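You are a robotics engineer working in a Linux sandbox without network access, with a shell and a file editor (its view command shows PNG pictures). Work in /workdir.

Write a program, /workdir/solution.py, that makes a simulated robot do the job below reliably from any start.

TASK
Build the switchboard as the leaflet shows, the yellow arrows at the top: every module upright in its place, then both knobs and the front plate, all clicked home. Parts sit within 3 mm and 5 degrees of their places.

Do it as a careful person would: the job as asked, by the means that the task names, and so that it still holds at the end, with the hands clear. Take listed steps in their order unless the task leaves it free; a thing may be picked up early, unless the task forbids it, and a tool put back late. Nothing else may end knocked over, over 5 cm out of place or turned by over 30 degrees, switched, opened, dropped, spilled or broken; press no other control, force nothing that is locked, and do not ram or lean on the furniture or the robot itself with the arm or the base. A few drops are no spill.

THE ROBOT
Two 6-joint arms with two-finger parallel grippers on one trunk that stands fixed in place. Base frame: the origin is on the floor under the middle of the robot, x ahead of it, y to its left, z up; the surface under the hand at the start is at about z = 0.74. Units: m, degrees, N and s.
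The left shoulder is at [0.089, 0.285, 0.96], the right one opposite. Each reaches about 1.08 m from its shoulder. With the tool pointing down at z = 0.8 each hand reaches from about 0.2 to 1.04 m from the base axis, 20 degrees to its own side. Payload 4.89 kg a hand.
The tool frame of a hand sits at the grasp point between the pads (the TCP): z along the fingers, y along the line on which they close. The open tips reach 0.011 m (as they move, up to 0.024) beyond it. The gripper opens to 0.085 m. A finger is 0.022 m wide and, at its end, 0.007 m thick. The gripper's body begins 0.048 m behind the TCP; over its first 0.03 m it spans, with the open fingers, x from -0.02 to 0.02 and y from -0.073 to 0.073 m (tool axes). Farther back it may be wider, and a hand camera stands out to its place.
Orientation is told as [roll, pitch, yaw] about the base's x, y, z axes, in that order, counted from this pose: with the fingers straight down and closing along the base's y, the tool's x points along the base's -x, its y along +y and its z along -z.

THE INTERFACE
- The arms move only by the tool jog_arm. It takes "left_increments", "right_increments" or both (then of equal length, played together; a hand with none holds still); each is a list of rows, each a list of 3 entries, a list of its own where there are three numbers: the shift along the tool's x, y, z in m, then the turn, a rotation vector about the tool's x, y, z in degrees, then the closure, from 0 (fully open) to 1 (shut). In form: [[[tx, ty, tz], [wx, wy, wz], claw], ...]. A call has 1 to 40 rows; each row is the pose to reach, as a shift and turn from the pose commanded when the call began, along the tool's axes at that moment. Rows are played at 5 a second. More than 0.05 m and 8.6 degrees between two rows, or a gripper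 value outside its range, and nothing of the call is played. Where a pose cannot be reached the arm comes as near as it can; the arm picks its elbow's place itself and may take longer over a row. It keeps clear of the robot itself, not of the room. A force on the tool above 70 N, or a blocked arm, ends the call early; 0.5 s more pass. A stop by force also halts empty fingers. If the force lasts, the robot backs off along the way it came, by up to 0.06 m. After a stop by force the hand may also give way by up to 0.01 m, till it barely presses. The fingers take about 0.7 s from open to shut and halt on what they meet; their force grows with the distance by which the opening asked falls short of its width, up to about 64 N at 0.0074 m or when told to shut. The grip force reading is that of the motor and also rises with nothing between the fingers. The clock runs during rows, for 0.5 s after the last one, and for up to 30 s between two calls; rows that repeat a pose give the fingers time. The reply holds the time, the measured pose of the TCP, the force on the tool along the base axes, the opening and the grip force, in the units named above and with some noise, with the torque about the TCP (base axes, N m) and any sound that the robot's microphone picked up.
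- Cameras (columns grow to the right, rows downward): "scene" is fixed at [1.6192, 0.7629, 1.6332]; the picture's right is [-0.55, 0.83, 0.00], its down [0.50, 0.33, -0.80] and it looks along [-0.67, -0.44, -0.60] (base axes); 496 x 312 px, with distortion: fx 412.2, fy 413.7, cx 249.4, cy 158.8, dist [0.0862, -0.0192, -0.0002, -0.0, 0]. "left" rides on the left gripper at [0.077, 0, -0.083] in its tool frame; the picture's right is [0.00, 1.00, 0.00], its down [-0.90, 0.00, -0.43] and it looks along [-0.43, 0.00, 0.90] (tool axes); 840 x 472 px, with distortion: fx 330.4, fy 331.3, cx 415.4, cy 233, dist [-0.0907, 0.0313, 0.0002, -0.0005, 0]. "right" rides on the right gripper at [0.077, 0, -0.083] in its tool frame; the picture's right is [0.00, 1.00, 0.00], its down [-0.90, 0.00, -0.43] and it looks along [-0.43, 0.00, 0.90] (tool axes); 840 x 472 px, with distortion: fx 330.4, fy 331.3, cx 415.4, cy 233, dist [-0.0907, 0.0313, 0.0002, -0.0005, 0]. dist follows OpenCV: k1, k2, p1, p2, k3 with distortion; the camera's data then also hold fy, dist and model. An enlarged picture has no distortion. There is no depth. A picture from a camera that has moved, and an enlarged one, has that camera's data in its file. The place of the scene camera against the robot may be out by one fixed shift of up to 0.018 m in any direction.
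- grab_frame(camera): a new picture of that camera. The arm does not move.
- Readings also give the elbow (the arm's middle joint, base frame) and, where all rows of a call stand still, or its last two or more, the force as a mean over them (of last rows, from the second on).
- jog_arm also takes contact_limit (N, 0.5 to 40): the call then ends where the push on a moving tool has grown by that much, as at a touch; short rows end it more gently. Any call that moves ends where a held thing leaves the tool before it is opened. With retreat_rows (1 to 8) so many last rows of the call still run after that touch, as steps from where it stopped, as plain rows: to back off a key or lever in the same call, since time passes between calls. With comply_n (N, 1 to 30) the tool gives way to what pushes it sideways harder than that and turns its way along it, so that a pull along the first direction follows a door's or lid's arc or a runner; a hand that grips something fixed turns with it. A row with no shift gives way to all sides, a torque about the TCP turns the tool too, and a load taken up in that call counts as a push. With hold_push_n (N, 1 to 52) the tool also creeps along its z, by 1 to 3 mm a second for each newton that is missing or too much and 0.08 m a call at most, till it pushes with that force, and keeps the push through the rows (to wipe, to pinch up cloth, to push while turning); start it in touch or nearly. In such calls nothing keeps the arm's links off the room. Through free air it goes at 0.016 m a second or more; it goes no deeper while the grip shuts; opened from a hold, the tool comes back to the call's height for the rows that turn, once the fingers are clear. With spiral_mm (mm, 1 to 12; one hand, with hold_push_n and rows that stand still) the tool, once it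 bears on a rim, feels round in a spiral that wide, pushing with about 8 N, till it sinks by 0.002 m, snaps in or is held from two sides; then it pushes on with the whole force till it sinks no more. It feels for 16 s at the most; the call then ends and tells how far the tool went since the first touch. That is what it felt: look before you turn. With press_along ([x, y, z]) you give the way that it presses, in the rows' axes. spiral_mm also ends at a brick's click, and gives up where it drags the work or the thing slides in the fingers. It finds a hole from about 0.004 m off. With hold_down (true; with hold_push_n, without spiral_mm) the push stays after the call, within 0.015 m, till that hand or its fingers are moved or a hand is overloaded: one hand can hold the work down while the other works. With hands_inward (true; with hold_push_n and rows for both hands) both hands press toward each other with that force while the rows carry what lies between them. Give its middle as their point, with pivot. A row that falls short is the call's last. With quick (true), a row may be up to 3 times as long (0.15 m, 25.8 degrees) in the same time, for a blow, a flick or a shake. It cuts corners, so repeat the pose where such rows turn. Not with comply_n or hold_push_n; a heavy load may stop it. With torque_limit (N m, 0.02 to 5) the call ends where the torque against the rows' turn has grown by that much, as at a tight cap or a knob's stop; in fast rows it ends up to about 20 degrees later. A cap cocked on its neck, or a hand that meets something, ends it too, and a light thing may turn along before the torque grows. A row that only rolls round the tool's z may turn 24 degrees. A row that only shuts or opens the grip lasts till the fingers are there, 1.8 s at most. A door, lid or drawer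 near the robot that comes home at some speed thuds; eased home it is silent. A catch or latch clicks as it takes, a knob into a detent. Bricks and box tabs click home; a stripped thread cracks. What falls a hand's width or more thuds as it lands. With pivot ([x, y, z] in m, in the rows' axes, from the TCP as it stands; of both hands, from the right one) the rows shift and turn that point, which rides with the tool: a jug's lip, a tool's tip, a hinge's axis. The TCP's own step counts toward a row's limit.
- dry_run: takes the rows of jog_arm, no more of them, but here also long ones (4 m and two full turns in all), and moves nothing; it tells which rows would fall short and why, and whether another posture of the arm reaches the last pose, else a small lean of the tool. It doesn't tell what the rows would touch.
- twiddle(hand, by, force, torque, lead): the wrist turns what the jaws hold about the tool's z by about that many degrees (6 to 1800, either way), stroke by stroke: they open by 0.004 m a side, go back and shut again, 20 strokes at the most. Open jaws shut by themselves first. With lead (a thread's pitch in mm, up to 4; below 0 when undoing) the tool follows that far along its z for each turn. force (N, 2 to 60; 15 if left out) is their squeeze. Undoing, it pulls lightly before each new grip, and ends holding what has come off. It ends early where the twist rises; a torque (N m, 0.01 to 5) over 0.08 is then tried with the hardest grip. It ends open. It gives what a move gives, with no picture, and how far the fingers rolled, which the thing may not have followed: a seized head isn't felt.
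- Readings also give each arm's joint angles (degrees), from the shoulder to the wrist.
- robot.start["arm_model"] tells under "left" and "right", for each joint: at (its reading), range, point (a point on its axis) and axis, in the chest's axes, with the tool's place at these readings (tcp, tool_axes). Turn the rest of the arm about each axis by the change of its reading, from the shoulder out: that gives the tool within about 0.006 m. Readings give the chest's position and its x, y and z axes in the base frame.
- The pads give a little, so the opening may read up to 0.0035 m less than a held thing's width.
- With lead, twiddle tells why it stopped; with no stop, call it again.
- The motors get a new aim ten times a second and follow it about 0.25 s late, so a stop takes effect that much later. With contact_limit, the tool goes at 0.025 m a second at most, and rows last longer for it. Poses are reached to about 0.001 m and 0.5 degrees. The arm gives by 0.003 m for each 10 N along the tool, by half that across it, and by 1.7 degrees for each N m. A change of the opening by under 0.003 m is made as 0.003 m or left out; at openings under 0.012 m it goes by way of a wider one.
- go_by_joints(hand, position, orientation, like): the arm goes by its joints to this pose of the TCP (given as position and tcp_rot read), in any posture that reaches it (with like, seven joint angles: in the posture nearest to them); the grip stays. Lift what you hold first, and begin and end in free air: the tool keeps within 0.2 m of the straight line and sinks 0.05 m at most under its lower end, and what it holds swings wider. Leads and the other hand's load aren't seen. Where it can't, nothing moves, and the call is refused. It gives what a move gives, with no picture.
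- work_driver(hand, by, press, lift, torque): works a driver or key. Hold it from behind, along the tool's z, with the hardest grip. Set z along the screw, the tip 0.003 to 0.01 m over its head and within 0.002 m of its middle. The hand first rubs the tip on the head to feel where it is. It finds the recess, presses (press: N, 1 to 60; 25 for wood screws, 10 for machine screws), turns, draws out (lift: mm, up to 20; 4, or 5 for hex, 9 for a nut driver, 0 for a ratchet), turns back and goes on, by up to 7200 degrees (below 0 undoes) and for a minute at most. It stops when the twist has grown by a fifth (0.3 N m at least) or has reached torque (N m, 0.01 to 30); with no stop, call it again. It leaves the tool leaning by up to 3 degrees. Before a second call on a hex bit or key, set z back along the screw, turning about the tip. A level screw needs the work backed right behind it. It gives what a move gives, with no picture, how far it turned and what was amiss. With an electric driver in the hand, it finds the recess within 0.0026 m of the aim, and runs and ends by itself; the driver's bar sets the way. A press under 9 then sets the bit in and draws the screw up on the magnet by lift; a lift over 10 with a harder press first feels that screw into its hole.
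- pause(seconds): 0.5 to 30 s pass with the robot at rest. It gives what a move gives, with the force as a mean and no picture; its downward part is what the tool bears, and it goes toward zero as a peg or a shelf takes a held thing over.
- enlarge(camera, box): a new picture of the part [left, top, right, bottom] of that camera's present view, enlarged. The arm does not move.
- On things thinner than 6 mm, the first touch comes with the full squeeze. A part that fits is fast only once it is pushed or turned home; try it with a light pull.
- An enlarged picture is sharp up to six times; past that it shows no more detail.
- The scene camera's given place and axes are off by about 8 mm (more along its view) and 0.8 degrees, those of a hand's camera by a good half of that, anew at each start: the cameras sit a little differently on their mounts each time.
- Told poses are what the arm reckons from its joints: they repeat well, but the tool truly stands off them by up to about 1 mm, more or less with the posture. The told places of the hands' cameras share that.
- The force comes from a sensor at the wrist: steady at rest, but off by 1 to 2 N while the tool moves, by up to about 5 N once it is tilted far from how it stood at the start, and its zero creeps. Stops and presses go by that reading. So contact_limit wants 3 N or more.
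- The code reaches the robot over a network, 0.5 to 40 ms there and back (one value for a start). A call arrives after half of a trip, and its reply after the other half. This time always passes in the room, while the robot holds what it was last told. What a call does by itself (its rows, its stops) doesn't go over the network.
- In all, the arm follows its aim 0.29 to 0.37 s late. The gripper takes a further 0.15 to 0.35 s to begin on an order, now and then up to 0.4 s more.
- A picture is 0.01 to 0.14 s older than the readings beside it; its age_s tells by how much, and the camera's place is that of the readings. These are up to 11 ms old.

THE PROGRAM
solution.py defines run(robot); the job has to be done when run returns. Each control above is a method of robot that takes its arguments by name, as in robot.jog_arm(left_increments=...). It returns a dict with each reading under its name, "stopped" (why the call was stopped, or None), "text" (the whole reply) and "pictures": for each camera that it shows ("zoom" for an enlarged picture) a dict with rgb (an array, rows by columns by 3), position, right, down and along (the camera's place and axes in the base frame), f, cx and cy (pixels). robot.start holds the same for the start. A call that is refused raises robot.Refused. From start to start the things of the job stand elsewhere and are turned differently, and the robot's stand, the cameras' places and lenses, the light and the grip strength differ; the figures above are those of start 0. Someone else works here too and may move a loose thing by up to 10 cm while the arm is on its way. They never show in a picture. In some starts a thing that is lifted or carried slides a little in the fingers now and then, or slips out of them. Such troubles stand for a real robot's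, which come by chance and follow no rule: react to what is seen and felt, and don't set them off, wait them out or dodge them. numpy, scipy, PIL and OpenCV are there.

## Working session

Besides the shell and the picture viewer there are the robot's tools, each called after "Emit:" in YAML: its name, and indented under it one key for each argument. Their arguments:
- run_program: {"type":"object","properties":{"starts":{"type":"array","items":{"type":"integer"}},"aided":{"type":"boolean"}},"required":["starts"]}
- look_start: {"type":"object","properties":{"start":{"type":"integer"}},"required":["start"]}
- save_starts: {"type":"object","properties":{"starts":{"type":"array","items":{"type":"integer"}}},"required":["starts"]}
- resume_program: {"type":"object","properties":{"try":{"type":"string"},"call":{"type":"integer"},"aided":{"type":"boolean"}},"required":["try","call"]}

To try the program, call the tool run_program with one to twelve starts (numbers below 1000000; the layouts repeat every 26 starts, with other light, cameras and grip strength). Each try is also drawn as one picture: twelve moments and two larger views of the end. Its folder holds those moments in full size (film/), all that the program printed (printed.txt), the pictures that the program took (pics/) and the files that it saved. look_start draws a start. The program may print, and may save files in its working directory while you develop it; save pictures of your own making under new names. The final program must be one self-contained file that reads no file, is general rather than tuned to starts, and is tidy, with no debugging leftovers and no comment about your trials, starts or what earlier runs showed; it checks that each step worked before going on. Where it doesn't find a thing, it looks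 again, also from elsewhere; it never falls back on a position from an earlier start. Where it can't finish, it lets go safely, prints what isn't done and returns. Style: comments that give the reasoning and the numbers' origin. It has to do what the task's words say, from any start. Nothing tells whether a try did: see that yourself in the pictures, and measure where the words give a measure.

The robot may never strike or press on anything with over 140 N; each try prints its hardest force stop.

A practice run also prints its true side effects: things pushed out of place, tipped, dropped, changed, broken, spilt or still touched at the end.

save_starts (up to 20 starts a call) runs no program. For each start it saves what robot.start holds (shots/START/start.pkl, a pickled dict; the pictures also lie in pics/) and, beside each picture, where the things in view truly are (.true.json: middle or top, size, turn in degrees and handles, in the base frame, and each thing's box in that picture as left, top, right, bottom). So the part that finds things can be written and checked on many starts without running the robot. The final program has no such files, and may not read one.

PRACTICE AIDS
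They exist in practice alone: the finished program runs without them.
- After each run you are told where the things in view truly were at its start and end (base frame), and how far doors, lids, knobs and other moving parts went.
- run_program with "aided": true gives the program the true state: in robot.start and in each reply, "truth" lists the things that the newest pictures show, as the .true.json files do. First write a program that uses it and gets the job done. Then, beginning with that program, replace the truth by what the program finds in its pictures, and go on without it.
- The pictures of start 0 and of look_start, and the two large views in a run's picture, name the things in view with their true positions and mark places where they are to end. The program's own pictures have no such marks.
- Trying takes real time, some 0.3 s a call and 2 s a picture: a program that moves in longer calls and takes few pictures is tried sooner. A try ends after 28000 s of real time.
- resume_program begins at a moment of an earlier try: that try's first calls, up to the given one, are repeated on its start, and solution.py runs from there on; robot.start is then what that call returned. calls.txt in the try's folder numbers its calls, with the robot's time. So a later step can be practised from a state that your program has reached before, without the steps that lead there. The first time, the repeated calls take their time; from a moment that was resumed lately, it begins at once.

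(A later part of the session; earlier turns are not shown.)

```bash
cd /workdir; cat src/p3_vision.py src/p4_arm.py
```

```text
# ---------------------------------------------------------------- vision

def tones(rgb):
    """Brightness and two hues on a log scale; the 20 keeps the grain of dark pixels small."""
    r, g, b = np.moveaxis(np.log(np.asarray(rgb, np.float32) + 20), -1, 0)
    return np.stack([(r + g + b) / 3, r - g, g - b], -1)


def wood_colour(rgb):
    """The median colour of the light, orange pixels, or None where there are few."""
    pixels = cv2.resize(rgb, None, fx=0.2, fy=0.2, interpolation=cv2.INTER_AREA).reshape(-1, 3).astype(float)
    light, red, yellow = tones(pixels).T
    wood = (red > 0.04) & (red < 0.36) & (yellow > 0.17) & (yellow < 0.6) & (light > 4.45)
    if wood.mean() < 0.04:
        return None
    wood &= light > np.percentile(light[wood], 30)
    return np.median(pixels[wood], 0)


class View:
    """An enlarged (so undistorted) picture, its camera, and what of the hand is in the way."""

    def __init__(self, picture, mount, wood, tool, gap):
        u, _, v = np.linalg.svd(np.column_stack([picture[k] for k in ("right", "down", "along")]))
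        self.told = pose(picture["position"], u @ v)
        self.camera = self.told @ mount
        self.f, self.centre = picture["f"], np.array([picture["cx"], picture["cy"]])
        self.rgb, self.tool, self.hand = picture["rgb"], tool, [(hand_shape(gap), tool)]
        self.size = np.array(self.rgb.shape[1::-1])
        own = wood_colour(self.rgb)
        self.wood = wood if own is None else own
        rgb = cv2.GaussianBlur(self.rgb.astype(np.float32), (0, 0), 0.8) * (WOOD / self.wood).astype(np.float32)
        self.roots = 16 * np.sqrt(rgb + 4)  # so that edges between dark faces count too
        self.tones = tones(rgb)
        light, red, yellow = np.moveaxis(self.tones - tones(WOOD), -1, 0)
        # Shadows make the wood much darker, but hardly change its hue.
        self.woodiness = np.exp(-0.5 * ((light / np.where(light > 0, 0.16, 0.42)) ** 2
                                        + (red / 0.055) ** 2 + (yellow / 0.075) ** 2))
        self.ground = np.log(STRAY + self.woodiness).astype(np.float32)

    @property
    def eye(self):
        return self.camera[:3, 3]

    def project(self, points, camera=None):
        camera = self.camera if camera is None else camera
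        q = (points - camera[:3, 3]) @ camera[:3, :3]
        return q[..., :2] / np.maximum(q[..., 2:], 0.01) * self.f + self.centre

    def pixels(self):
        return np.dstack(np.meshgrid(*map(np.arange, self.size)))

    def on_plane(self, pixels, z):
        flat = (np.asarray(pixels, float) - self.centre) / self.f
        rays = np.concatenate([flat, np.ones_like(flat[..., :1])], -1) @ self.camera[:3, :3].T
        return self.eye + rays * (z - self.eye[2]) / np.minimum(rays[..., 2:], -0.05)

    def framed(self, points, border=2):
        uv = self.project(points)
        return ((uv > border) & (uv < self.size - 1 - border)).all(-1)

    def clear(self, points, others=()):
        """Which points are in the picture and not behind the hand or the given (shape, pose) pairs."""
        seen = self.framed(points)
        for shape, T in self.hand + list(others):
            if seen.any():
                back = inv(T)
                seen[seen] = ~shape.hides(apply(back, points[seen]), apply(back, self.eye))
        return seen

    def outline(self, things, grow=0):
        """The pixels that (shape, pose) pairs cover, grown by so many pixels."""
        mask = np.zeros(self.size[::-1], np.uint8)
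        for shape, T in things:
            for hull in shape.hulls:
                points = apply(T, hull)
                if ((points - self.eye) @ self.camera[:3, 2]).max() > 0.02:
                    cv2.fillConvexPoly(mask, cv2.convexHull(self.project(points).round().astype(np.int32)), 1)
        return cv2.dilate(mask, np.ones((2 * grow + 1,) * 2, np.uint8)) > 0

    def draw(self, things, bench):
        """What each pixel would show of the hand, the things or the bench: a number for the surface, and its depth."""
        rays = np.dstack([(self.pixels() - self.centre) / self.f, np.ones(self.size[::-1])])
        depth = (bench - self.eye[2]) / np.minimum(rays @ self.camera[2, :3], -0.05)
        surfaces = np.zeros(depth.shape, int)
        for shape, T in self.hand + things:
            for face, paint in shape.faces:
                face = apply(T, face)
                corners = (face - self.eye) @ self.camera[:3, :3]
                normal = unit_normal(corners)
                if normal @ corners[0] < -MM and corners[:, 2].min() > 0.01:
                    outline = self.project(face).round().astype(np.int32)
                    at = np.nonzero(cv2.fillConvexPoly(np.zeros(depth.shape, np.uint8), outline, 1))
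                    z = normal @ corners[0] / np.minimum(rays[at] @ normal, -1e-6)
                    nearer = z < depth[at] + MM  # marks come after the faces that they are on
                    at = at[0][nearer], at[1][nearer]
                    surfaces[at] = 2 * [*PAINTS, None].index(paint) + 1 + (unit_normal(face)[2] > 0.7)
                    depth[at] = z[nearer]
        return surfaces, depth

    def edges(self, points, along, reach):
        """Looks across each edge, `reach` pixels either way: the pixel found, the way across, a weight."""
        uv = self.project(points)
        tangent = self.project(points + 0.1 * MM * along) - uv
        tangent /= norm(tangent, axis=1, keepdims=True) + 1e-12
        across = tangent[:, ::-1] * [1, -1]
        steps = np.arange(-reach - 1, reach + 2)
        grid = (uv[:, None, None] + steps[:, None, None] * across[:, None, None]
                + np.array([-2, 0, 2])[:, None] * tangent[:, None, None]).astype(np.float32).reshape(len(uv), -1, 2)
        profile = cv2.remap(self.roots, grid[..., 0], grid[..., 1], cv2.INTER_LINEAR,
                            borderMode=cv2.BORDER_REPLICATE).reshape(len(uv), len(steps), 3, 3).mean(2)
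        slope = norm(profile[:, 2:] - profile[:, :-2], axis=2) / 2
        before, here, after, steps = slope[:, :-2], slope[:, 1:-1], slope[:, 2:], steps[2:-2]
        merit = (here >= before) * (here >= after) * np.minimum(here, 15) * np.exp(-(steps / reach) ** 2)
        best = (np.arange(len(uv)), merit.argmax(1))
        bend = np.minimum(before[best] - 2 * here[best] + after[best], -1e-6)
        offset = steps[best[1]] + np.clip(0.5 * (before[best] - after[best]) / bend, -0.5, 0.5)
        weight = (merit[best] > 0) * (here[best] > 2) * np.minimum(here[best] / 8, 1)
        return uv + offset[:, None] * across, across, weight


STRAY = 0.012  # the likelihood of a colour that is neither wood nor the expected paint
TONE_SPREAD = np.array([0.15, 0.06, 0.07])  # how far a paint's tones vary with the light
SIDE_LIGHT = np.array([0.53, 0.47, 0.39])  # upright faces are dimmer, and lit warmly by the bench


def commonness(views, surfaces=0):
    """For each picture, the log of how usual each pixel's colour is among all pixels of the same surface."""
    cells = np.clip((np.array([view.tones for view in views]) - [3, -1, -1]) / TONE_SPREAD * 2, 0, 63).astype(int)
    cells, usual = cells @ [4096, 64, 1], np.zeros(cells.shape[:3], np.float32)
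    for surface in np.unique(surfaces):
        own = np.broadcast_to(np.equal(surfaces, surface), cells.shape)
        shares = np.bincount(cells[own], minlength=64 ** 3).reshape(64, 64, 64) / own.sum()
        usual[own] = gaussian_filter(shares, 2).ravel()[cells[own]] * (8 * np.pi) ** 1.5  # a kernel of height 1
    return np.log(STRAY + usual)


def colour_evidence(view, at, paints, up, ground):
    """The log odds that pixels show these paints, on faces that look up so far, and not the ground."""
    expected = tones(paints * (SIDE_LIGHT + (1 - SIDE_LIGHT) * up))
    spread = ((1 + 0.6 * (1 - up)) * TONE_SPREAD + 0.2 * abs(expected) * [0, 1, 1]).astype(np.float32)
    match = np.log(0.5) - 0.5 * (((view.tones[at] - expected) / spread) ** 2).sum(-1)
    # A wrong colour counts against it only so far, and most where the bench shows through.
    return np.maximum(match - ground[at], np.log(0.15 * STRAY) - view.ground[at])


def likeness(shape, T, view, others=(), shifts=None, count=None):
    """How much better the shape at T explains the colours than the bare bench does.

    Returns the evidence summed over the seen skin, and that skin's area (both in mm^2);
    with shifts, one sum for each shift of T, taken from `count` points.
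    """
    eye = apply(inv(T), view.eye)
    rays = eye - shape.skin
    facing = (rays * shape.normals).sum(1) / norm(rays, axis=1)
    pick = shape.order[facing[shape.order] > 0.05]
    every, pick = len(pick) / max(1, len(pick[:count])), pick[:count]
    pick = pick[~shape.hides(shape.skin[pick], eye)]
    if shifts is None:
        pick = pick[view.clear(apply(T, shape.skin[pick]), others)]
    weights = shape.areas[pick] * facing[pick] * every / MM ** 2 * np.where(shape.marked[pick], 2, 1)
    uv = view.project(apply(T, shape.skin[pick])[None] + (0 if shifts is None else shifts[:, None])).round().astype(int)
    at = np.clip(uv[..., 1], 0, view.size[1] - 1), np.clip(uv[..., 0], 0, view.size[0] - 1)
    up = np.clip(shape.normals[pick] @ T[2, :3], -0.5, 1)[:, None]
    evidence = colour_evidence(view, at, shape.paints[pick], up, view.ground) * ((uv >= 0) & (uv < view.size)).all(-1)
    return (evidence[0] if shifts is None else evidence) @ weights, weights.sum()


def seen_edges(shape, T, view, others, reach):
    """Which of the shape's edge points are in view, with what View.edges finds for them."""
    points = apply(T, shape.rim)
    seen = view.clear(points, [(shape, T)] + list(others))
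    if not seen.any():
        return seen, np.zeros((0, 2)), np.zeros((0, 2)), np.zeros(0)
    pixels = int(np.clip(reach * view.f / norm(points[seen].mean(0) - view.eye), 3, 60))
    return (seen, *view.edges(points[seen], shape.rim_along[seen] @ T[:3, :3].T, pixels))


FLAT = np.array([1, 1, 0, 0, 0, 1.0])  # a thing that rests on a known height: x, y and turn are free
MOUNT_PLAY = np.array([5 * MM] * 3 + [0.01] * 3)  # the task's figure for how a hand's camera sits


def fit(shape, T, views, others=(), free=FLAT, reaches=(4, 2.5, 1.5, 0.8, 0.6), axes=np.eye(3), mount=np.zeros(6)):
    """Moves the shape's edges onto the pictures' edges.

    `free` says how far (m, rad) the pose may stray along and about `axes`, `mount` the same for the
    camera on the hand (the views are then corrected), `reaches` (mm) how far edges are sought in
    each round. Returns the pose and the share of edge points that then agree.
    """
    frame, cameras = pose(apply(T, shape.middle), axes), [view.camera for view in views]
    local, spread = inv(frame) @ T, np.concatenate([free, mount])
    placed = lambda x: frame @ twist(x[:6]) @ local
    x, loose, share = np.zeros(12), np.flatnonzero(spread), 0.0
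    for reach in reaches:
        found = [seen_edges(shape, placed(x), view, others, reach * MM) for view in views]
        found = [(shape.rim[seen], *rest) for seen, *rest in found]
        weights = np.concatenate([f[3] for f in found])
        if (weights > 0).sum() < 12:
            return placed(x), 0.0
        scale = np.concatenate([norm(apply(placed(x), f[0]) - view.eye, axis=1) / view.f for f, view in zip(found, views)])

        def misses(x):
            now, error = placed(x), twist(x[6:])
            return scale * np.concatenate([((view.project(apply(now, points), camera @ error) - pixels) * across).sum(1)
                                           for view, camera, (points, pixels, across, _) in zip(views, cameras, found)])

        for _ in range(3):
            miss = misses(x)
            slopes = np.column_stack([(misses(x + 1e-5 * np.eye(12)[k]) - miss) / 1e-5 for k in loose])
            # Neighbouring points err alike, so each counts as if it were only good to 1 mm.
            w = weights / (1 + (miss / np.maximum(0.25 * reach * MM, 0.5 * scale)) ** 2) / MM ** 2
            prior = 1 / spread[loose] ** 2
            x[loose] -= np.linalg.solve(slopes.T * w @ slopes + np.diag(prior), slopes.T * w @ miss + prior * x[loose])
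        share = np.mean((weights > 0) & (abs(misses(x)) < np.maximum(0.5 * MM, 1.2 * scale)))
        for view, camera in zip(views, cameras):
            view.camera = camera @ twist(x[6:])
    return placed(x), share


class Hunt:
    """Seeks a shape in any pose by its colours, in pictures of a scene that is otherwise known."""

    def __init__(self, shape, views, things, bench):
        surfaces, self.depths = zip(*[view.draw(things, bench) for view in views])
        self.shape, self.views, self.random = shape, [copy(view) for view in views], np.random.default_rng(0)
        for view, ground in zip(self.views, commonness(views, surfaces)):
            view.ground = ground
        self.pick = shape.order[:120]
        paints, self.which = np.unique(shape.paints[self.pick], axis=0, return_inverse=True)
        self.evidence = [np.maximum(-3, [[colour_evidence(view, ..., paint, up, view.ground) for up in (0, 0.5, 1)]
                                         for paint in paints]) for view in self.views]

    def sights(self, points, slack):
        """For each view: the points' rays, their pixels, and which are in the picture and not behind a known thing."""
        for view, depth in zip(self.views, self.depths):
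            rays, uv = points - view.eye, view.project(points).round().astype(int)
            u, v = np.moveaxis(np.clip(uv, 0, view.size - 1), -1, 0)
            yield rays, (v, u), (u == uv[..., 0]) & (v == uv[..., 1]) & (rays @ view.camera[:3, 2] < depth[v, u] + slack)

    def likely(self, places):
        """Of the places, those where all pictures show the shape's paints out of place; the likeliest first."""
        rating = 0
        for view, evidence, (rays, at, seen) in zip(self.views, self.evidence, self.sights(places, 12 * MM)):
            odd = gaussian_filter(np.maximum(0, evidence.max((0, 1))), 7 * MM * view.f / np.median(norm(rays, axis=1)))
            rating = rating + np.log(0.2 + odd[at] * seen)
        while len(places):
            best = places[rating.argmax()]
            yield best
            apart = norm(places - best, axis=1) > 0.025
            places, rating = places[apart], rating[apart]

    def scores(self, middles, turns):
        shape, pick, back, total = self.shape, self.pick, turns.as_matrix().transpose(0, 2, 1), 0
        points, normals = (shape.skin[pick] - shape.middle) @ back + middles[:, None], shape.normals[pick] @ back
        up = np.clip(2 * normals[..., 2], 0, 2).round().astype(int)
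        for evidence, (rays, at, seen) in zip(self.evidence, self.sights(points, 2 * MM)):
            facing = np.maximum(0, -(rays * normals).sum(2) / norm(rays, axis=2))
            # Hidden skin counts against a pose, or else the shape would be sought inside other things.
            total = total + np.where(seen, evidence[(self.which.ravel(), up, *at)], -0.5) * facing
        return total @ (shape.areas[pick] * np.where(shape.marked[pick], 2, 1))

    def climb(self, middles, turns, count=50, steps=24):
        """The best of the poses each climb by random steps that get ever smaller. Returns them, the best first."""
        best = np.argsort(-self.scores(middles, turns))[:count]
        for size in np.geomspace(6 * MM, 0.7 * MM, 12):
            best, moves = np.repeat(best, steps), self.random.normal(0, size, (2, count * steps, 3))
            moves[:, ::steps] = 0
            middles = middles[best] + moves[0]
            turns = Rotation.from_rotvec(moves[1] / self.shape.high[1]) * turns[best]
            rated = self.scores(middles, turns)
            best = rated.reshape(count, steps).argmax(1) + steps * np.arange(count)
        best = best[np.argsort(-rated[best])]
        return middles[best], turns[best]

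    def poses(self, place, count=6000):
        """The best few poses near a place. It searches twice, since a part looks much the same in several turns."""
        turns = Rotation.from_quat(self.random.normal(size=(count, 4)))
        if self.shape is PLATE:  # nothing on the bench is high enough to tilt it much
            turns = Rotation.from_euler("xyz", self.random.normal(size=(count, 3)) * [0.15, 0.15, 10])
        for spread in (self.shape.high[1] / 3, 2 * MM):
            middles, climbed = self.climb(place + self.random.normal(0, spread, (count, 3)), turns)
            place = middles[0]
        found = []
        for middle, R in zip(middles, climbed.as_matrix()):
            T = pose(middle, R) @ pose(-self.shape.middle)
            if all(angle_between(T, other) > 12 for other in found):
                found.append(T)
        return found[:8]

    def variants(self, T):
        """Poses that a fit of edges may have mistaken for T: a little off, and turned by right angles."""
        jolts = self.random.normal(size=(10, 6)) * np.repeat([1.5 * MM, 3 * MM / self.shape.high[1]], 3)
        middle = pose(self.shape.middle)
        return [spun(T, a) for a in (90, 180, 270)] + [T @ middle @ twist(jolt) @ inv(middle) for jolt in jolts]


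# ---------------------------------------------------------------- the arm

OPEN = 85 * MM


def tip_reach(gap):
    """How far the fingertips stand beyond the TCP: they swing on a 57 mm link."""
    return 24 * MM - (57 * MM - np.sqrt((57 * MM) ** 2 - (gap / 2 - 6 * MM) ** 2))


def closure(gap):
    return float(np.clip(1 - gap / OPEN, 0, 1))


def finger_blocks(gap):
    """The fingers and their links as blocks in the tool's frame (mm), measured in side views."""
    tip, y = tip_reach(gap) / MM, gap / 2 / MM
    blocks = []
    for side in (1, -1):
        for half, inner, outer, front, back in [(11, y, y + 7, tip, tip - 38), (11, y + 7, y + 13.5, tip - 6, tip - 38),
                                                (19, y - 4, y + 32, tip - 37, -48)]:
            blocks.append(block(-half, half, *sorted([side * inner, side * outer]), back, front))
    return blocks


def hand_shape(gap):
    """What of the hand its own camera sees."""
    return Shape(finger_blocks(gap) + [block(-20, 20, -75, 75, -70, -47)])


def lattice(solid, spacing):
    """Points on the outside of a block, its corners among them."""
    low, high = solid[0].min(0), solid[1].max(0)
    axes = [np.linspace(a, b, int((b - a) / spacing) + 2) for a, b in zip(low, high)]
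    grid = np.stack(np.meshgrid(*axes), -1).reshape(-1, 3)
    return grid[((grid == low) | (grid == high)).any(1)] * MM


@lru_cache(maxsize=None)
def hand_points(gap_mm):
    """The whole hand: fingers, knuckles, body, the camera and the block opposite to it."""
    rest = [block(-20, 20, -75, 75, -98, -47), block(-38, 38, -38, 38, -200, -98),
            block(38, 97, -20, 20, -110, -80), block(-55, -32, -18, 18, -118, -79)]
    fingers = [lattice(b, 5 if b[1][0, 0] > -15 else 10) for b in finger_blocks(gap_mm * MM)]
    return np.vstack(fingers + [lattice(b, 16) for b in rest])


class Reach:
    """Closed-form joint angles of the left arm, with its lengths from the arm model."""
    # Joint angles that keep the arm inside its ranges, off its singular postures and off itself.
    LOW = np.array([-120, -60, 12, 35, 22, -173])
    HIGH = np.array([120, 100, 152, 230, 150, 173])

    def __init__(self, start):
        model = start["arm_model"]["left"]
        axes, origin = np.array(start["chest axes"]), np.array(start["chest position"])
        base, shoulder, _, elbow, wrist1, wrist2, _ = np.array(model["point"]) @ axes + origin
        tcp = np.array(model["tcp"]) @ axes + origin
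        across, along = np.array(model["axis"])[[1, 5]] @ axes
        down = np.array(model["tool_axes"])[2] @ axes
        self.base = base
        self.upper = norm(np.cross(elbow - shoulder, across))
        self.fore = norm(np.cross(wrist1 - elbow, across))
        self.side = (wrist2 - base) @ across
        self.wrist = (tcp - wrist2) @ along
        self.hand = (tcp - wrist2) @ down

    def solve(self, T):
        """The joint angles, and points along the wrist and forearm."""
        x, z = T[:3, 0], T[:3, 2]
        wrist3 = T[:3, 3] - self.hand * z
        w = wrist3 - self.base
        phi = np.arctan2(w[1], w[0]) - np.arcsin(np.clip(self.side / norm(w[:2]), -1, 1))
        out, across = np.array([np.cos(phi), np.sin(phi), 0]), np.array([-np.sin(phi), np.cos(phi), 0])
        lean = np.arctan2(z @ out, z[2]) % (2 * np.pi) - np.pi / 2
        link = np.sin(lean) * out + np.cos(lean) * UP
        w = w - self.wrist * link
        r, h = w @ out, w[2]
        bend = (r * r + h * h - self.upper ** 2 - self.fore ** 2) / (2 * self.upper * self.fore)
        elbow = np.arccos(np.clip(bend, -1, 1))
        shoulder = np.arctan2(r, h) - np.arctan2(self.fore * np.sin(elbow), self.upper + self.fore * bend)
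        q = np.degrees([-phi, shoulder, elbow, shoulder + elbow + np.pi / 2 - lean,
                        np.arccos(-z @ across), np.arctan2(np.cross(link, x) @ z, -link @ x)])
        wrist2 = wrist3 - self.wrist * link
        wrist1 = wrist2 - self.side * across
        forearm = self.base + self.upper * (np.sin(shoulder) * out + np.cos(shoulder) * UP) - wrist1
        return q, np.array([wrist3, wrist2, wrist1, wrist1 + 0.25 * forearm, wrist1 + 0.5 * forearm])

    def margin(self, T):
        """Degrees left to the nearest joint limit; below 0 where the pose is out of reach."""
        q, points = self.solve(T)
        if norm((points[0] - self.base)[:2]) < 0.15:  # the wrist can't come so near the first axis
            return -90.0
        return min((q - self.LOW).min(), (self.HIGH - q).min())

    def spin_between(self, A, B):
        """The turn about the vertical from A to B that keeps the last joint within its range."""
        qa, qb = self.solve(A)[0], self.solve(B)[0]
        rough = (qb[5] - qb[0]) - (qa[5] - qa[0])
        return rough + wrap(hand_yaw(B) - hand_yaw(A) - rough)


class Arm:
    def __init__(self, robot, side):
        self.robot, self.side = robot, side
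        self.clicks = 0  # how many have been heard
        self.read(robot.start)
        self.aim, self.opening = self.pose.copy(), OPEN

    def listen(self, reply):
        self.clicks += any("snap" in line or "click" in line for line in reply["text"].splitlines() if "heard" in line)

    def read(self, reply):
        get = lambda name: np.array(reply[f"{self.side}_{name}"])
        self.reply = reply
        self.listen(reply)
        self.pose = pose(get("position"), turn("xyz", get("tcp_rot")) @ DOWN)
        self.gap, self.squeeze = float(get("finger_gap")), float(get("grip_force"))

    def play(self, poses, opening=None, **options):
        """Plays poses as rows. Returns why the call was stopped, or None."""
        if opening is not None:
            self.opening = opening
        while poses:
            batch, poses = poses[:40], poses[40:]
            steps = [inv(self.aim) @ T for T in batch]
            rows = [[S[:3, 3].tolist(), Rotation.from_matrix(S[:3, :3]).as_rotvec(degrees=True).tolist(),
                     closure(self.opening)] for S in steps]
            self.read(self.robot.jog_arm(**{f"{self.side}_increments": rows}, **options))
            self.aim = batch[-1]
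            stopped = self.reply["stopped"]
            if stopped or options or not poses:
                self.aim = self.pose.copy()
            if stopped:
                return stopped
        return None

    def line(self, A, B, step=0.04, spin=None):
        """Poses from A to B, at most `step` and 8 degrees apart."""
        a, b = hand_yaw(A), hand_yaw(B)
        if spin is None:
            spin = wrap(b - a)
        lean_a, lean_b = turn("z", -a) @ A[:3, :3], turn("z", -b) @ B[:3, :3]
        lean = Rotation.from_matrix(lean_b @ lean_a.T).as_rotvec()
        way = B[:3, 3] - A[:3, 3]
        n = int(max(norm(way) / step, np.hypot(spin, np.degrees(norm(lean))) / 7.5)) + 1
        return [pose(A[:3, 3] + t * way,
                     turn("z", a + t * spin) @ Rotation.from_rotvec(t * lean).as_matrix() @ lean_a)
                for t in np.arange(1, n + 1) / n]

    def move(self, T, opening=None, step=0.04, rest=1, **options):
        return self.play(self.line(self.aim, T, step) + [T] * rest, opening, **options)
```

```bash
cd /workdir; cat src/p5_world.py src/p6_hand.py
```

```text
# ---------------------------------------------------------------- what is where

CELL = 4 * MM
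LEFT_SHOULDER = np.array([0.089, 0.285])
GRID = np.stack(np.meshgrid(np.arange(0.1, 1.45, CELL), np.arange(-0.45, 0.85, CELL), indexing="ij"), -1)
# Rooms that the hand keeps out of: the whole box, the plate's stand (between its battens), the leaflet with its prop.
BOX_ROOM = Shape([block(-86, 86, -104, 104, 0, BOX_TOP)])
BOX_FLOOR = Shape([block(-80, 80, -98, 98, 0, 3, "steel")])
STAND_ROOM = Shape([block(-96, 96, -114, 114, 0, BATTENS - 10)])
LEAFLET_ROOM = Shape([(oblong(-212, 212, -3, 190, -4), oblong(-212, 212, 150, 190, 266), None)])


def round_kernel(radius):
    return cv2.getStructuringElement(cv2.MORPH_ELLIPSE, (2 * max(1, int(radius)) + 1,) * 2)


def from_above(view, picture, z):
    """The picture's values on the cells of GRID, as if all that it shows lay at the height z."""
    corners = np.float32([[0, 0], [1, 0], [1, 1], [0, 1]] * view.size)
    cells = (view.on_plane(corners, z)[:, :2] - GRID[0, 0]) / CELL
    warp = cv2.getPerspectiveTransform(corners, np.float32(cells[:, ::-1]))
    return cv2.warpPerspective(np.float32(picture), warp, GRID.shape[1::-1])


class Part:
    def __init__(self, kind, T, astray=False):
        self.kind, self.shape, self.T = kind, SHAPES[kind], T
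        self.round, self.flat = kind.endswith("knob"), self.shape is PLATE
        self.astray = astray  # it fell, and doesn't simply rest on the bench
        self.match = self.share = 0.0  # colour evidence for each mm^2, and the share of its edges that were seen

    @property
    def middle(self):
        return apply(self.T, self.shape.middle)

    @property
    def upright(self):
        return self.T[2, 2] > 0.97


RESTS = {(kind, side): shape.resting(down) for kind, shape in SHAPES.items()
         for side, down in {"foot": -UP, "side": X, "end": Y, "face": UP + 0.3 * Y}.items()}
ALL_RESTS = [(kind, side) for kind, side in RESTS
             if SHAPES[kind] is not PLATE and not (kind.endswith("knob") and side in ("end", "face"))]
USUAL_RESTS = [(kind, side) for kind, side in ALL_RESTS
               if side == "foot" or side == "side" and SHAPES[kind].high[0] < 11.5 * MM]


def rested(kind, side, yaw, place):
    """The pose of a part that lies on that side, with its middle over `place` (which has the ground's height)."""
    R, height = RESTS[kind, side]
    return pose(place + height * UP, turn("z", yaw) @ R) @ pose(-SHAPES[kind].middle)


def judge(part, views, others, reaches):
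    """Fits a part to pictures. Returns the evidence for it, and notes how well it matches."""
    free = np.array([1, 1, 2 * MM if part.flat else 0, 0, 0, not (part.round and part.upright)])
    if part.astray:  # one picture can't tell how far off it is, so it may only correct what several have told
        free = np.repeat([0.01, 0.3] if len(views) > 1 else [0.5 * MM, 0.01], 3)
    part.T, part.share = fit(part.shape, part.T, views, others, free, reaches)
    evidence, area = np.sum([likeness(part.shape, part.T, view, others) for view in views], 0)
    part.match = evidence / max(area, 150)
    return evidence + 2.0 * area * (part.share - 0.65)


def face_right(part, view, others):
    """Of the turns that leave a module's outline the same, keeps the one that its marks bear out."""
    step = 180 if part.shape.high[0] < 15 * MM else 90
    part.T = max((spun(part.T, a) for a in range(0, 360, step)), key=lambda T: likeness(part.shape, T, view, others)[0])


def recognise(view, places, others, rests):
    """The part and pose that best explain the picture, with its middle over one of the places; or None."""
    start, tries = places.mean(0), []
    for kind, side in rests:
        span = 360 if side != "foot" else 1 if kind.endswith("knob") else 180
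        found = []
        for yaw in range(0, span, 15):
            T = rested(kind, side, yaw, start)
            evidence, _ = likeness(SHAPES[kind], T, view, shifts=places - start, count=110)
            found.append((evidence.max(), kind, side, shifted(T, places[evidence.argmax()] - start)))
        tries += sorted(found, key=first, reverse=True)[:3]
    tries.sort(key=first, reverse=True)
    best, best_evidence = None, 0
    for evidence, kind, side, T in tries[:12]:
        if evidence > 0.45 * tries[0][0] > 0:
            part = Part(kind, T)
            judge(part, [view], others, (5, 4, 2.5))
            if not part.round:
                face_right(part, view, others)
            evidence = judge(part, [view], others, (2, 1.2, 0.8)) * (1 if (kind, side) in USUAL_RESTS else 0.8)
            if evidence > best_evidence and part.match > 0.9 and part.share > 0.3:
                best, best_evidence = part, evidence
    return best


class World:
    def __init__(self):
        self.bench = 0.74  # the task's figure, until the fingers have felt it
        self.top = np.zeros(GRID.shape[:2], bool)  # the cells of GRID that are bench
        self.box = self.stand = self.leaflet = None
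        self.loose, self.fitted = [], []  # a fitted part's pose is in the box's frame

    def board(self):
        """The box with what is fitted in it, in its own frame."""
        return [(BOX, np.eye(4))] + [(part.shape, part.T) for part in self.fitted]

    def surroundings(self, without=None):
        things = [(shape, T) for shape, T in [(STAND_ROOM, self.stand), (LEAFLET_ROOM, self.leaflet)] if T is not None]
        return things + [(part.shape, part.T) for part in self.loose if part is not without]

    def things(self, without=None):
        return self.surroundings(without) + [(shape, self.box @ T) for shape, T in self.board() if self.box is not None]

    def on_bench(self, points, margin=0.0):
        top = cv2.erode(self.top.astype(np.uint8), round_kernel(margin / CELL)) > 0 if margin else self.top
        cells = np.round((points[..., :2] - GRID[0, 0]) / CELL).astype(int)
        cells = np.clip(cells, 0, np.array(GRID.shape[:2]) - 1)
        return top[cells[..., 0], cells[..., 1]]

    def map_bench(self, views):
        """The bench is where wood is seen, with the gaps that things on it leave closed."""
        wood = sum(from_above(view, (view.woodiness > 0.25) & ~view.outline(view.hand, 4), self.bench) for view in views)
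        wood = cv2.morphologyEx((wood > 0.5).astype(np.uint8), cv2.MORPH_OPEN, round_kernel(2))
        _, labels, stats, _ = cv2.connectedComponentsWithStats(cv2.dilate(wood, round_kernel(3)))
        wood &= labels == 1 + np.argmax(stats[1:, cv2.CC_STAT_AREA])
        wood = cv2.morphologyEx(np.pad(wood, 40), cv2.MORPH_CLOSE, round_kernel(0.14 / CELL))[40:-40, 40:-40]
        self.top = cv2.erode(wood, round_kernel(2)) > 0

    def search(self, shape, rest, views, known):
        """Finds a large flat thing anywhere on the bench, by its colours first and then by its edges.

        `rest` is its pose over the point of the bench that it stands on, `known` are things that it can't be.
        Returns the share of its edges that were seen, and its pose.
        """
        grounds = [np.where(view.outline(known), 0, ground) for view, ground in zip(views, commonness(views))]
        if shape is BOX:  # it is as grey as the floor, so over the bench all that isn't wood speaks for it
            grounds = [np.where(self.on_bench(view.on_plane(view.pixels(), self.bench)), view.ground, ground)
                       for view, ground in zip(views, grounds)]
        pick, pad = shape.order[:400], int(0.3 / CELL)

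        @lru_cache(maxsize=None)
        def pictures(paint):
            return [colour_evidence(view, ..., np.array(paint), rest[2, 2], ground) * ~view.outline(view.hand, 4)
                    for view, ground in zip(views, grounds)]

        @lru_cache(maxsize=None)
        def layer(paint, height):
            return np.pad(sum(from_above(view, picture, self.bench + height)
                              for view, picture in zip(views, pictures(paint))), pad)

        points = apply(rest, shape.skin[pick])
        layers = [layer(tuple(paint), round(z / CELL) * CELL) for paint, z in zip(shape.paints[pick], points[:, 2])]
        weights = shape.areas[pick] * np.where(shape.marked[pick], 2, 1) / MM ** 2
        near = cv2.dilate(self.top.astype(np.uint8), round_kernel(0.04 / CELL))
        tries = []
        for yaw in range(0, 360, 3):
            evidence = np.zeros(near.shape, np.float32)
            cells = (points @ turn("z", yaw).T / CELL).round().astype(int) + pad
            for (i, j, _), weight, values in zip(cells, weights, layers):
                cv2.scaleAdd(values[i:i + near.shape[0], j:j + near.shape[1]], weight, evidence, evidence)
            _, best, _, (j, i) = cv2.minMaxLoc(evidence, near)
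            tries.append((best, pose([*GRID[i, j], self.bench], turn("z", yaw))))
        evidence, T = max(tries, key=first)
        T, share = fit(shape, T @ rest, views, reaches=(8, 5, 3))
        return share * (evidence > 0), T

    def find_box(self, views):
        share, T = self.search(BOX, np.eye(4), views, [])
        if share < 0.15:
            raise Trouble("the box isn't to be seen")
        self.box = T

    def find_leaflet(self, views):
        share, T = self.search(LEAFLET, LEAFLET_REST, views, [(BOX_ROOM, self.box)])
        if share < 0.15:
            raise Trouble("the leaflet isn't to be seen")
        self.leaflet = T @ inv(LEAFLET_REST)

    def find_plate(self, views):
        """Seeks the plate on its battens, else on the bench."""
        self.loose = [part for part in self.loose if not part.flat]
        for height in (BATTENS, 0):
            share, T = self.search(PLATE, pose(height * MM * UP), views, [(LEAFLET_ROOM, self.leaflet), (BOX_ROOM, self.box)])
            print('plate', height, share, T[:3, 3])
            if share > 0.5:
                self.loose.append(Part("front plate", T))
                if height and self.stand is None:
                    self.stand = raised(T, -BATTENS * MM)
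                return

    def find_astray(self, kind, views, spot):
        """Seeks a part in any pose within 14 cm of a spot: on the box, in it, or leaning on something."""
        things = self.things()
        hunt = Hunt(SHAPES[kind], views, things + [(BOX_FLOOR, self.box)], self.bench)
        places = np.mgrid[-140:141:5, -140:141:5, 10:91:5].reshape(3, -1).T * MM + [*spot[:2], self.bench]
        places = places[self.on_bench(places)]
        for shape, T in things:
            places = places[shape.depth(apply(inv(T), places)) > 4 * MM]

        def best_of(poses):
            parts = [Part(kind, T, astray=True) for T in poses]
            return max([(judge(part, hunt.views, things, (4, 3, 2, 1.2, 0.8)), part) for part in parts], key=first)

        for place in islice(hunt.likely(places), 4):
            rating, part = best_of(hunt.poses(place))
            for _ in range(2):
                rating, part = max((rating, part), best_of(hunt.variants(part.T)), key=first)
            print('astray', kind, place, part.middle, part.T[:3, 2], round(part.match, 2), round(part.share, 2), round(rating))
            if rating > 0 and part.share > 0.6:
                return self.loose.append(part)

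    def follow_box(self, view, reaches=(4, 2.5, 1.5, 0.8, 0.6)):
        """Measures the box where it is thought to be, as each push shifts it a little. Returns whether it is there."""
        board, others = Group(self.board()), self.surroundings()
        T, _ = fit(board, self.box, [view], others, FLAT, reaches)
        # A box that was moved along its rows would leave half of the edges in place, so both directions must agree.
        seen, _, _, weights = seen_edges(board, T, view, others, 0.6 * MM)
        shares = [(weights[along] > 0).sum() / max(along.sum(), 20) for along in abs(board.rim_along[seen, :2].T) > 0.9]
        print('box', np.round(shares, 2), (T - self.box)[:2, 3] * 1e3, round(wrap(heading(T[:, 0]) - heading(self.box[:, 0])), 2))
        if min(shares) > 0.6:
            self.box = T
        return min(shares) > 0.6

    def blobs(self, view):
        """Patches on the bench, wholly in view, that are neither wood nor a known thing; as places under them."""
        ground = view.on_plane(view.pixels(), self.bench + 15 * MM)
        per_mm = view.f * MM / norm(view.on_plane(view.size / 2, self.bench) - view.eye)
        known = view.outline(self.things() + [(BOX_ROOM, self.box)] + view.hand, int(4 * per_mm))
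        strange = (view.woodiness < 0.01) & self.on_bench(ground) & ~known
        strange &= norm(ground[..., :2] - LEFT_SHOULDER, axis=2) < 1.15  # nothing farther off can be picked up
        strange = cv2.morphologyEx(strange.astype(np.uint8), cv2.MORPH_OPEN, round_kernel(2.5 * per_mm))
        strange = cv2.morphologyEx(strange, cv2.MORPH_CLOSE, round_kernel(3 * per_mm))
        count, labels = cv2.connectedComponents(strange)
        cut = np.concatenate([labels[0], labels[-1], labels[:, 0], labels[:, -1]])
        for k in np.setdiff1d(np.arange(1, count), cut):
            cells = np.unique(np.round(ground[labels == k][::3, :2] / CELL), axis=0)
            if 15 <= len(cells) < 1500:  # the smallest part covers 28 cells
                yield np.column_stack([cells * CELL, np.full(len(cells), self.bench)])

    def in_plain_view(self, part, view, others):
        points = apply(part.T, part.shape.skin[part.shape.order[:60]])
        return view.framed(points, 3).all() and view.clear(points, others).mean() > 0.7

    def admit(self, part, view):
        """Adds a part that was seen well and that takes up no other thing's room."""
        others = self.things()
        if part and self.in_plain_view(part, view, others) and all(
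                shape.depth(apply(inv(T), part.middle[None]))[0] > 6 * MM for shape, T in others + [(BOX_ROOM, self.box)]):
            self.loose.append(part)
            return True
        return False

    def observe(self, view):
        """Brings the list of small loose parts up to date with a picture."""
        for part in list(self.loose):
            others = self.things(without=part)
            if not (part.flat or part.astray) and self.in_plain_view(part, view, others):
                judge(part, [view], others, (4, 3, 2, 1.2, 0.8))
                if part.match < 0.6:
                    self.loose.remove(part)
        tried, more = [], True
        while more:  # parts that touch in the picture make one patch; they are found one after the other
            more = False
            for places in self.blobs(view):
                if not any(np.array_equal(places, t) for t in tried):
                    tried.append(places)
                    more |= any(self.admit(recognise(view, places, self.things(), rests), view)
                                for rests in (USUAL_RESTS, ALL_RESTS))

    def confirm(self, part, view):
        """Makes out afresh, in a close picture, what lies where the part is thought to be. Returns it or None."""
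        self.loose.remove(part)
        if part.flat or part.astray:
            judge(part, [view], self.things(), (2.5, 1.5, 0.8) if part.astray else (6, 4, 2.5, 1.5, 0.8))
            print('seen', part.kind, part.share, part.match)
            if part.share < 0.45:
                return None
            self.loose.append(part)
            return part
        places = np.pad(GRID[:5, :5].reshape(-1, 2) - GRID[2, 2], [(0, 0), (0, 1)]) + [*part.middle[:2], self.bench]
        found = recognise(view, places, self.things(), ALL_RESTS)
        return found if self.admit(found, view) else None


# ---------------------------------------------------------------- the hand

# Parts of the hand camera's picture: all above the fingers, and the same with what they hold.
AHEAD, WITH_FINGERS = [160, 0, 670, 288], [135, 50, 695, 365]
SIGHT = turn("y", -12) @ UP  # the middle of AHEAD, in the tool's axes
EYE = np.array([0.077, 0, -0.083])
HOME = np.array([0.62, 0.32, 1.0])  # in the middle of the arm's reach
ARM_RADIUS = 0.065
STAND_OFF = 0.085  # from here the camera sees a part past the fingers
CARRY = 0.075  # a load lifted so far clears the box and all that is fitted in it
SQUEEZE = 6 * MM  # an opening so much under a part's width holds it with about 40 N
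# How a part may sit off between the pads: freely in their plane, hardly at all across it.
IN_HAND = np.array([3 * MM, 0.5 * MM, 3 * MM, 0.01, 0.1, 0.02])


def with_tips_at(point, R, gap):
    """The hand's pose that has the lower edge of its fingertips at a point."""
    lean = R[2, 0] if abs(R[2, 0]) > 0.05 else 0
    return pose(point - R @ [-11 * MM * np.sign(lean), 0, tip_reach(gap)], R)


class Hand:
    """The left hand and its camera, moving clear of what is known to be on the bench."""

    def __init__(self, robot, world):
        self.robot, self.world, self.arm, self.reach = robot, world, Arm(robot, "left"), Reach(robot.start)
        self.mount, self.wood = np.eye(4), WOOD
        self.held = None  # a part, with its pose in the tool's frame

    def look(self, box=AHEAD):
        reply = self.robot.enlarge(camera="left", box=box)
        self.arm.listen(reply)
        return View(reply["pictures"]["zoom"], self.mount, self.wood, self.arm.pose, self.arm.gap)

    def look_at_load(self):
        """Measures how the load sits in the fingers. Returns the picture, and whether that worked."""
        load, view = self.held, self.look(WITH_FINGERS)

        def measured(slide=(0, 0), tilt=0):
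            guess = pose([slide[0] * MM, 0, slide[1] * MM]) @ pose(load.middle, turn("y", tilt)) @ pose(-load.middle)
            T, share = fit(load.shape, view.tool @ guess @ load.T, [view], (), IN_HAND, (4, 2.5, 1.5, 0.8, 0.5), view.tool[:3, :3])
            return share, T

        share, T = measured()
        if share < 0.8:  # it may have slid
            share, T = max([(share, T)] + [measured((x, z), tilt) for x in (-6, 0, 6) for z in (-4, 0, 4, 8)
                                           for tilt in (-12, 0, 12)], key=first)
        d = inv(view.tool) @ T @ inv(load.T)
        print('held', load.kind, round(share, 2), (apply(d, load.middle) - load.middle) * 1e3, Rotation.from_matrix(d[:3, :3]).as_rotvec(degrees=True))
        if share > 0.6:
            load.T = inv(view.tool) @ T
        view.hand.append((load.shape, view.tool @ load.T))
        return view, share > 0.6

    def room(self, T, gap, things, load=None):
        """The least distance (up to 3 cm) of hand, load and wrist from the things; below 0 if out of reach."""
        if self.reach.margin(T) < 0:
            return -1.0
        points = hand_points(round(gap / MM))
        if load:
            points = np.vstack([points, apply(load.T, load.shape.rim[::3])])
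        points, joints = apply(T, points), self.reach.solve(T)[1]
        least = min(0.03, joints[:, 2].min() - ARM_RADIUS - self.world.bench)
        least = min(least, 3 * (points[:, 2].min() - self.world.bench))  # the bench's height is well known
        for shape, place in things:
            corners = apply(place, shape.corners)
            near = points[((points > corners.min(0) - least) & (points < corners.max(0) + least)).all(1)]
            if len(near):
                least = min(least, shape.depth(apply(inv(place), near)).min())
            if corners[:, 2].max() > joints[:, 2].min() - ARM_RADIUS - least:
                least = min(least, shape.depth(apply(inv(place), joints)).min() - ARM_RADIUS)
        return least

    def routes(self, T):
        """Ways to a pose, straight or by the middle of the reach, the shortest first. A load is carried low."""
        start, found = self.arm.aim, []
        for before, after in [(0, 0), (0.05, 0.05), (0.12, 0), (0, 0.12), (0.12, 0.12), (0.2, 0.2)]:
            a, b = raised(start, before), raised(T, after)
            middle = [*HOME[:2], max(a[2, 3], b[2, 3])]
            for via in [[]] + [[pose(middle, R[:3, :3])] for R in (a, b, DOWN)]:
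                stops = [start, a, *via, b, T]
                length = norm(np.diff(stops, axis=0)[:, :3, 3], axis=1).sum()
                found.append((length + 10 * max(before, after) * bool(self.held), stops))
        return [stops for _, stops in sorted(found, key=first)]

    def go(self, T, opening=None):
        """Goes to a pose through free air."""
        arm, things = self.arm, self.world.things()
        gap = max(arm.gap, opening or 0)
        need = min(0.012, *[max(0, self.room(end, gap, things, self.held) - MM) for end in (arm.aim, T)])
        for stops in self.routes(T):
            legs = [arm.line(a, b, spin=self.reach.spin_between(a, b)) for a, b in zip(stops, stops[1:])
                    if not np.allclose(a, b)]
            if all(self.room(P, gap, things, self.held) >= need for leg in legs for P in leg):
                return self.check(arm.play([P for leg in legs for P in leg + leg[-1:]] + [T], opening))
        raise Trouble("no clear way for the hand")

    def check(self, stopped):
        if stopped:
            raise Trouble(stopped)

    def settle(self, T, within):
        """The arm turns in steps of 0.5 degrees and stops up to 1 mm off; this goes on until the load is near."""
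        arm, point = self.arm, self.held.middle if self.held else np.zeros(3)
        self.check(arm.move(T))
        for tries in range(6):
            off = Rotation.from_matrix(T[:3, :3] @ arm.pose[:3, :3].T).as_rotvec(degrees=True)
            steps = np.round(off / [1.2, 1.2, 0.6]) if self.held and self.held.flat else np.zeros(3)
            R = Rotation.from_rotvec(0.5 * steps, degrees=True).as_matrix() @ arm.pose[:3, :3]
            better = pose(apply(T, point) - R @ point, R)
            if not steps.any() and abs(better - arm.pose)[:2, 3].max() < within:
                break
            self.check(arm.move(better, rest=0))
        print('settled', tries, off, (better - arm.pose)[:2, 3] * 1e3)

    def viewpoints(self, target, distance, yaws=range(-180, 180, 30), pitches=(0, -15, 15, -30, -45)):
        """Clear poses that have the target in the middle of the picture, the nearest first."""
        things, found = self.world.things(), []
        for yaw in yaws:
            for pitch in pitches:
                R = hand_axes(yaw, pitch)
                T = pose(target - R @ (EYE + distance * SIGHT), R)
                if self.reach.margin(T) > 3:
                    found.append((abs(self.reach.spin_between(self.arm.aim, T)) + 4 * abs(pitch), T))
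        for _, T in sorted(found, key=first):
            hidden = self.world.leaflet is not None and LEAFLET_ROOM.hides(
                *[apply(inv(self.world.leaflet), p) for p in (target[None], apply(T, EYE))])[0]
            if not hidden and self.room(T, self.arm.gap, things) > 0.02:
                yield T

    def look_at(self, target, distance, count=1, **directions):
        """Pictures of the target from the nearest viewpoints, at least 15 cm apart; fewer where there aren't so many."""
        views = []
        for _ in range(count):
            for T in self.viewpoints(target, distance, **directions):
                if all(norm(apply(T, EYE) - view.eye) > 0.15 for view in views):
                    self.go(T)
                    views.append(self.look())
                    break
        return views

    def over(self, point, gap, yaws):
        """The pose, least tilted and turned, that has the fingertips 6 mm over a point and room around them."""
        things = self.world.things()
        for pitch in (0, -10, 10, -20, 20, -30, 30, -40, 40):
            for yaw in sorted(yaws, key=lambda yaw: abs(wrap(yaw - hand_yaw(self.arm.aim)))):
                T = with_tips_at(point + 6 * MM * UP, hand_axes(yaw, pitch), gap)
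                if all(self.room(raised(T, by), gap, things) > 2 * MM for by in (0, 0.05)):
                    return T
        raise Trouble("no room for the fingertips")

    def lowest(self):
        """The height of the fingertips' lower edge."""
        return apply(self.arm.pose, hand_points(round(self.arm.opening / MM)))[:, 2].min()

    def withdraw(self, T):
        """After a push the arm's aim lies deeper than the hand, so this goes on until the hand is there."""
        for _ in range(3):
            self.arm.move(T)
            if norm(self.arm.pose[:3, 3] - T[:3, 3]) < 3 * MM:
                return
        raise Trouble("the hand doesn't come free")

    def holds(self):
        """Fingers that have reached the opening asked have nothing between them."""
        return self.arm.gap > self.arm.opening + 2 * MM

    def let_go(self, opening):
        for _ in range(3):
            self.arm.play([self.arm.aim], opening)
            if self.arm.gap > opening - 2.5 * MM:
                self.held = None
                return
        raise Trouble("the fingers don't open")

    def push_down(self, **options):
        """Presses with 50 N, more than the 45 N that a push fit may need."""
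        self.arm.play([self.arm.aim] * 9, hold_push_n=50, press_along=(-self.arm.aim[2, :3]).tolist(), **options)

    def touch(self, way, limit=4):
        """Feels its way along a shift. Returns whether it met something."""
        stopped = self.arm.move(shifted(self.arm.aim, way), step=0.004, contact_limit=limit)
        if self.held and not self.holds():
            raise Trouble(f"the {self.held.kind} slipped out")
        return bool(stopped)
```

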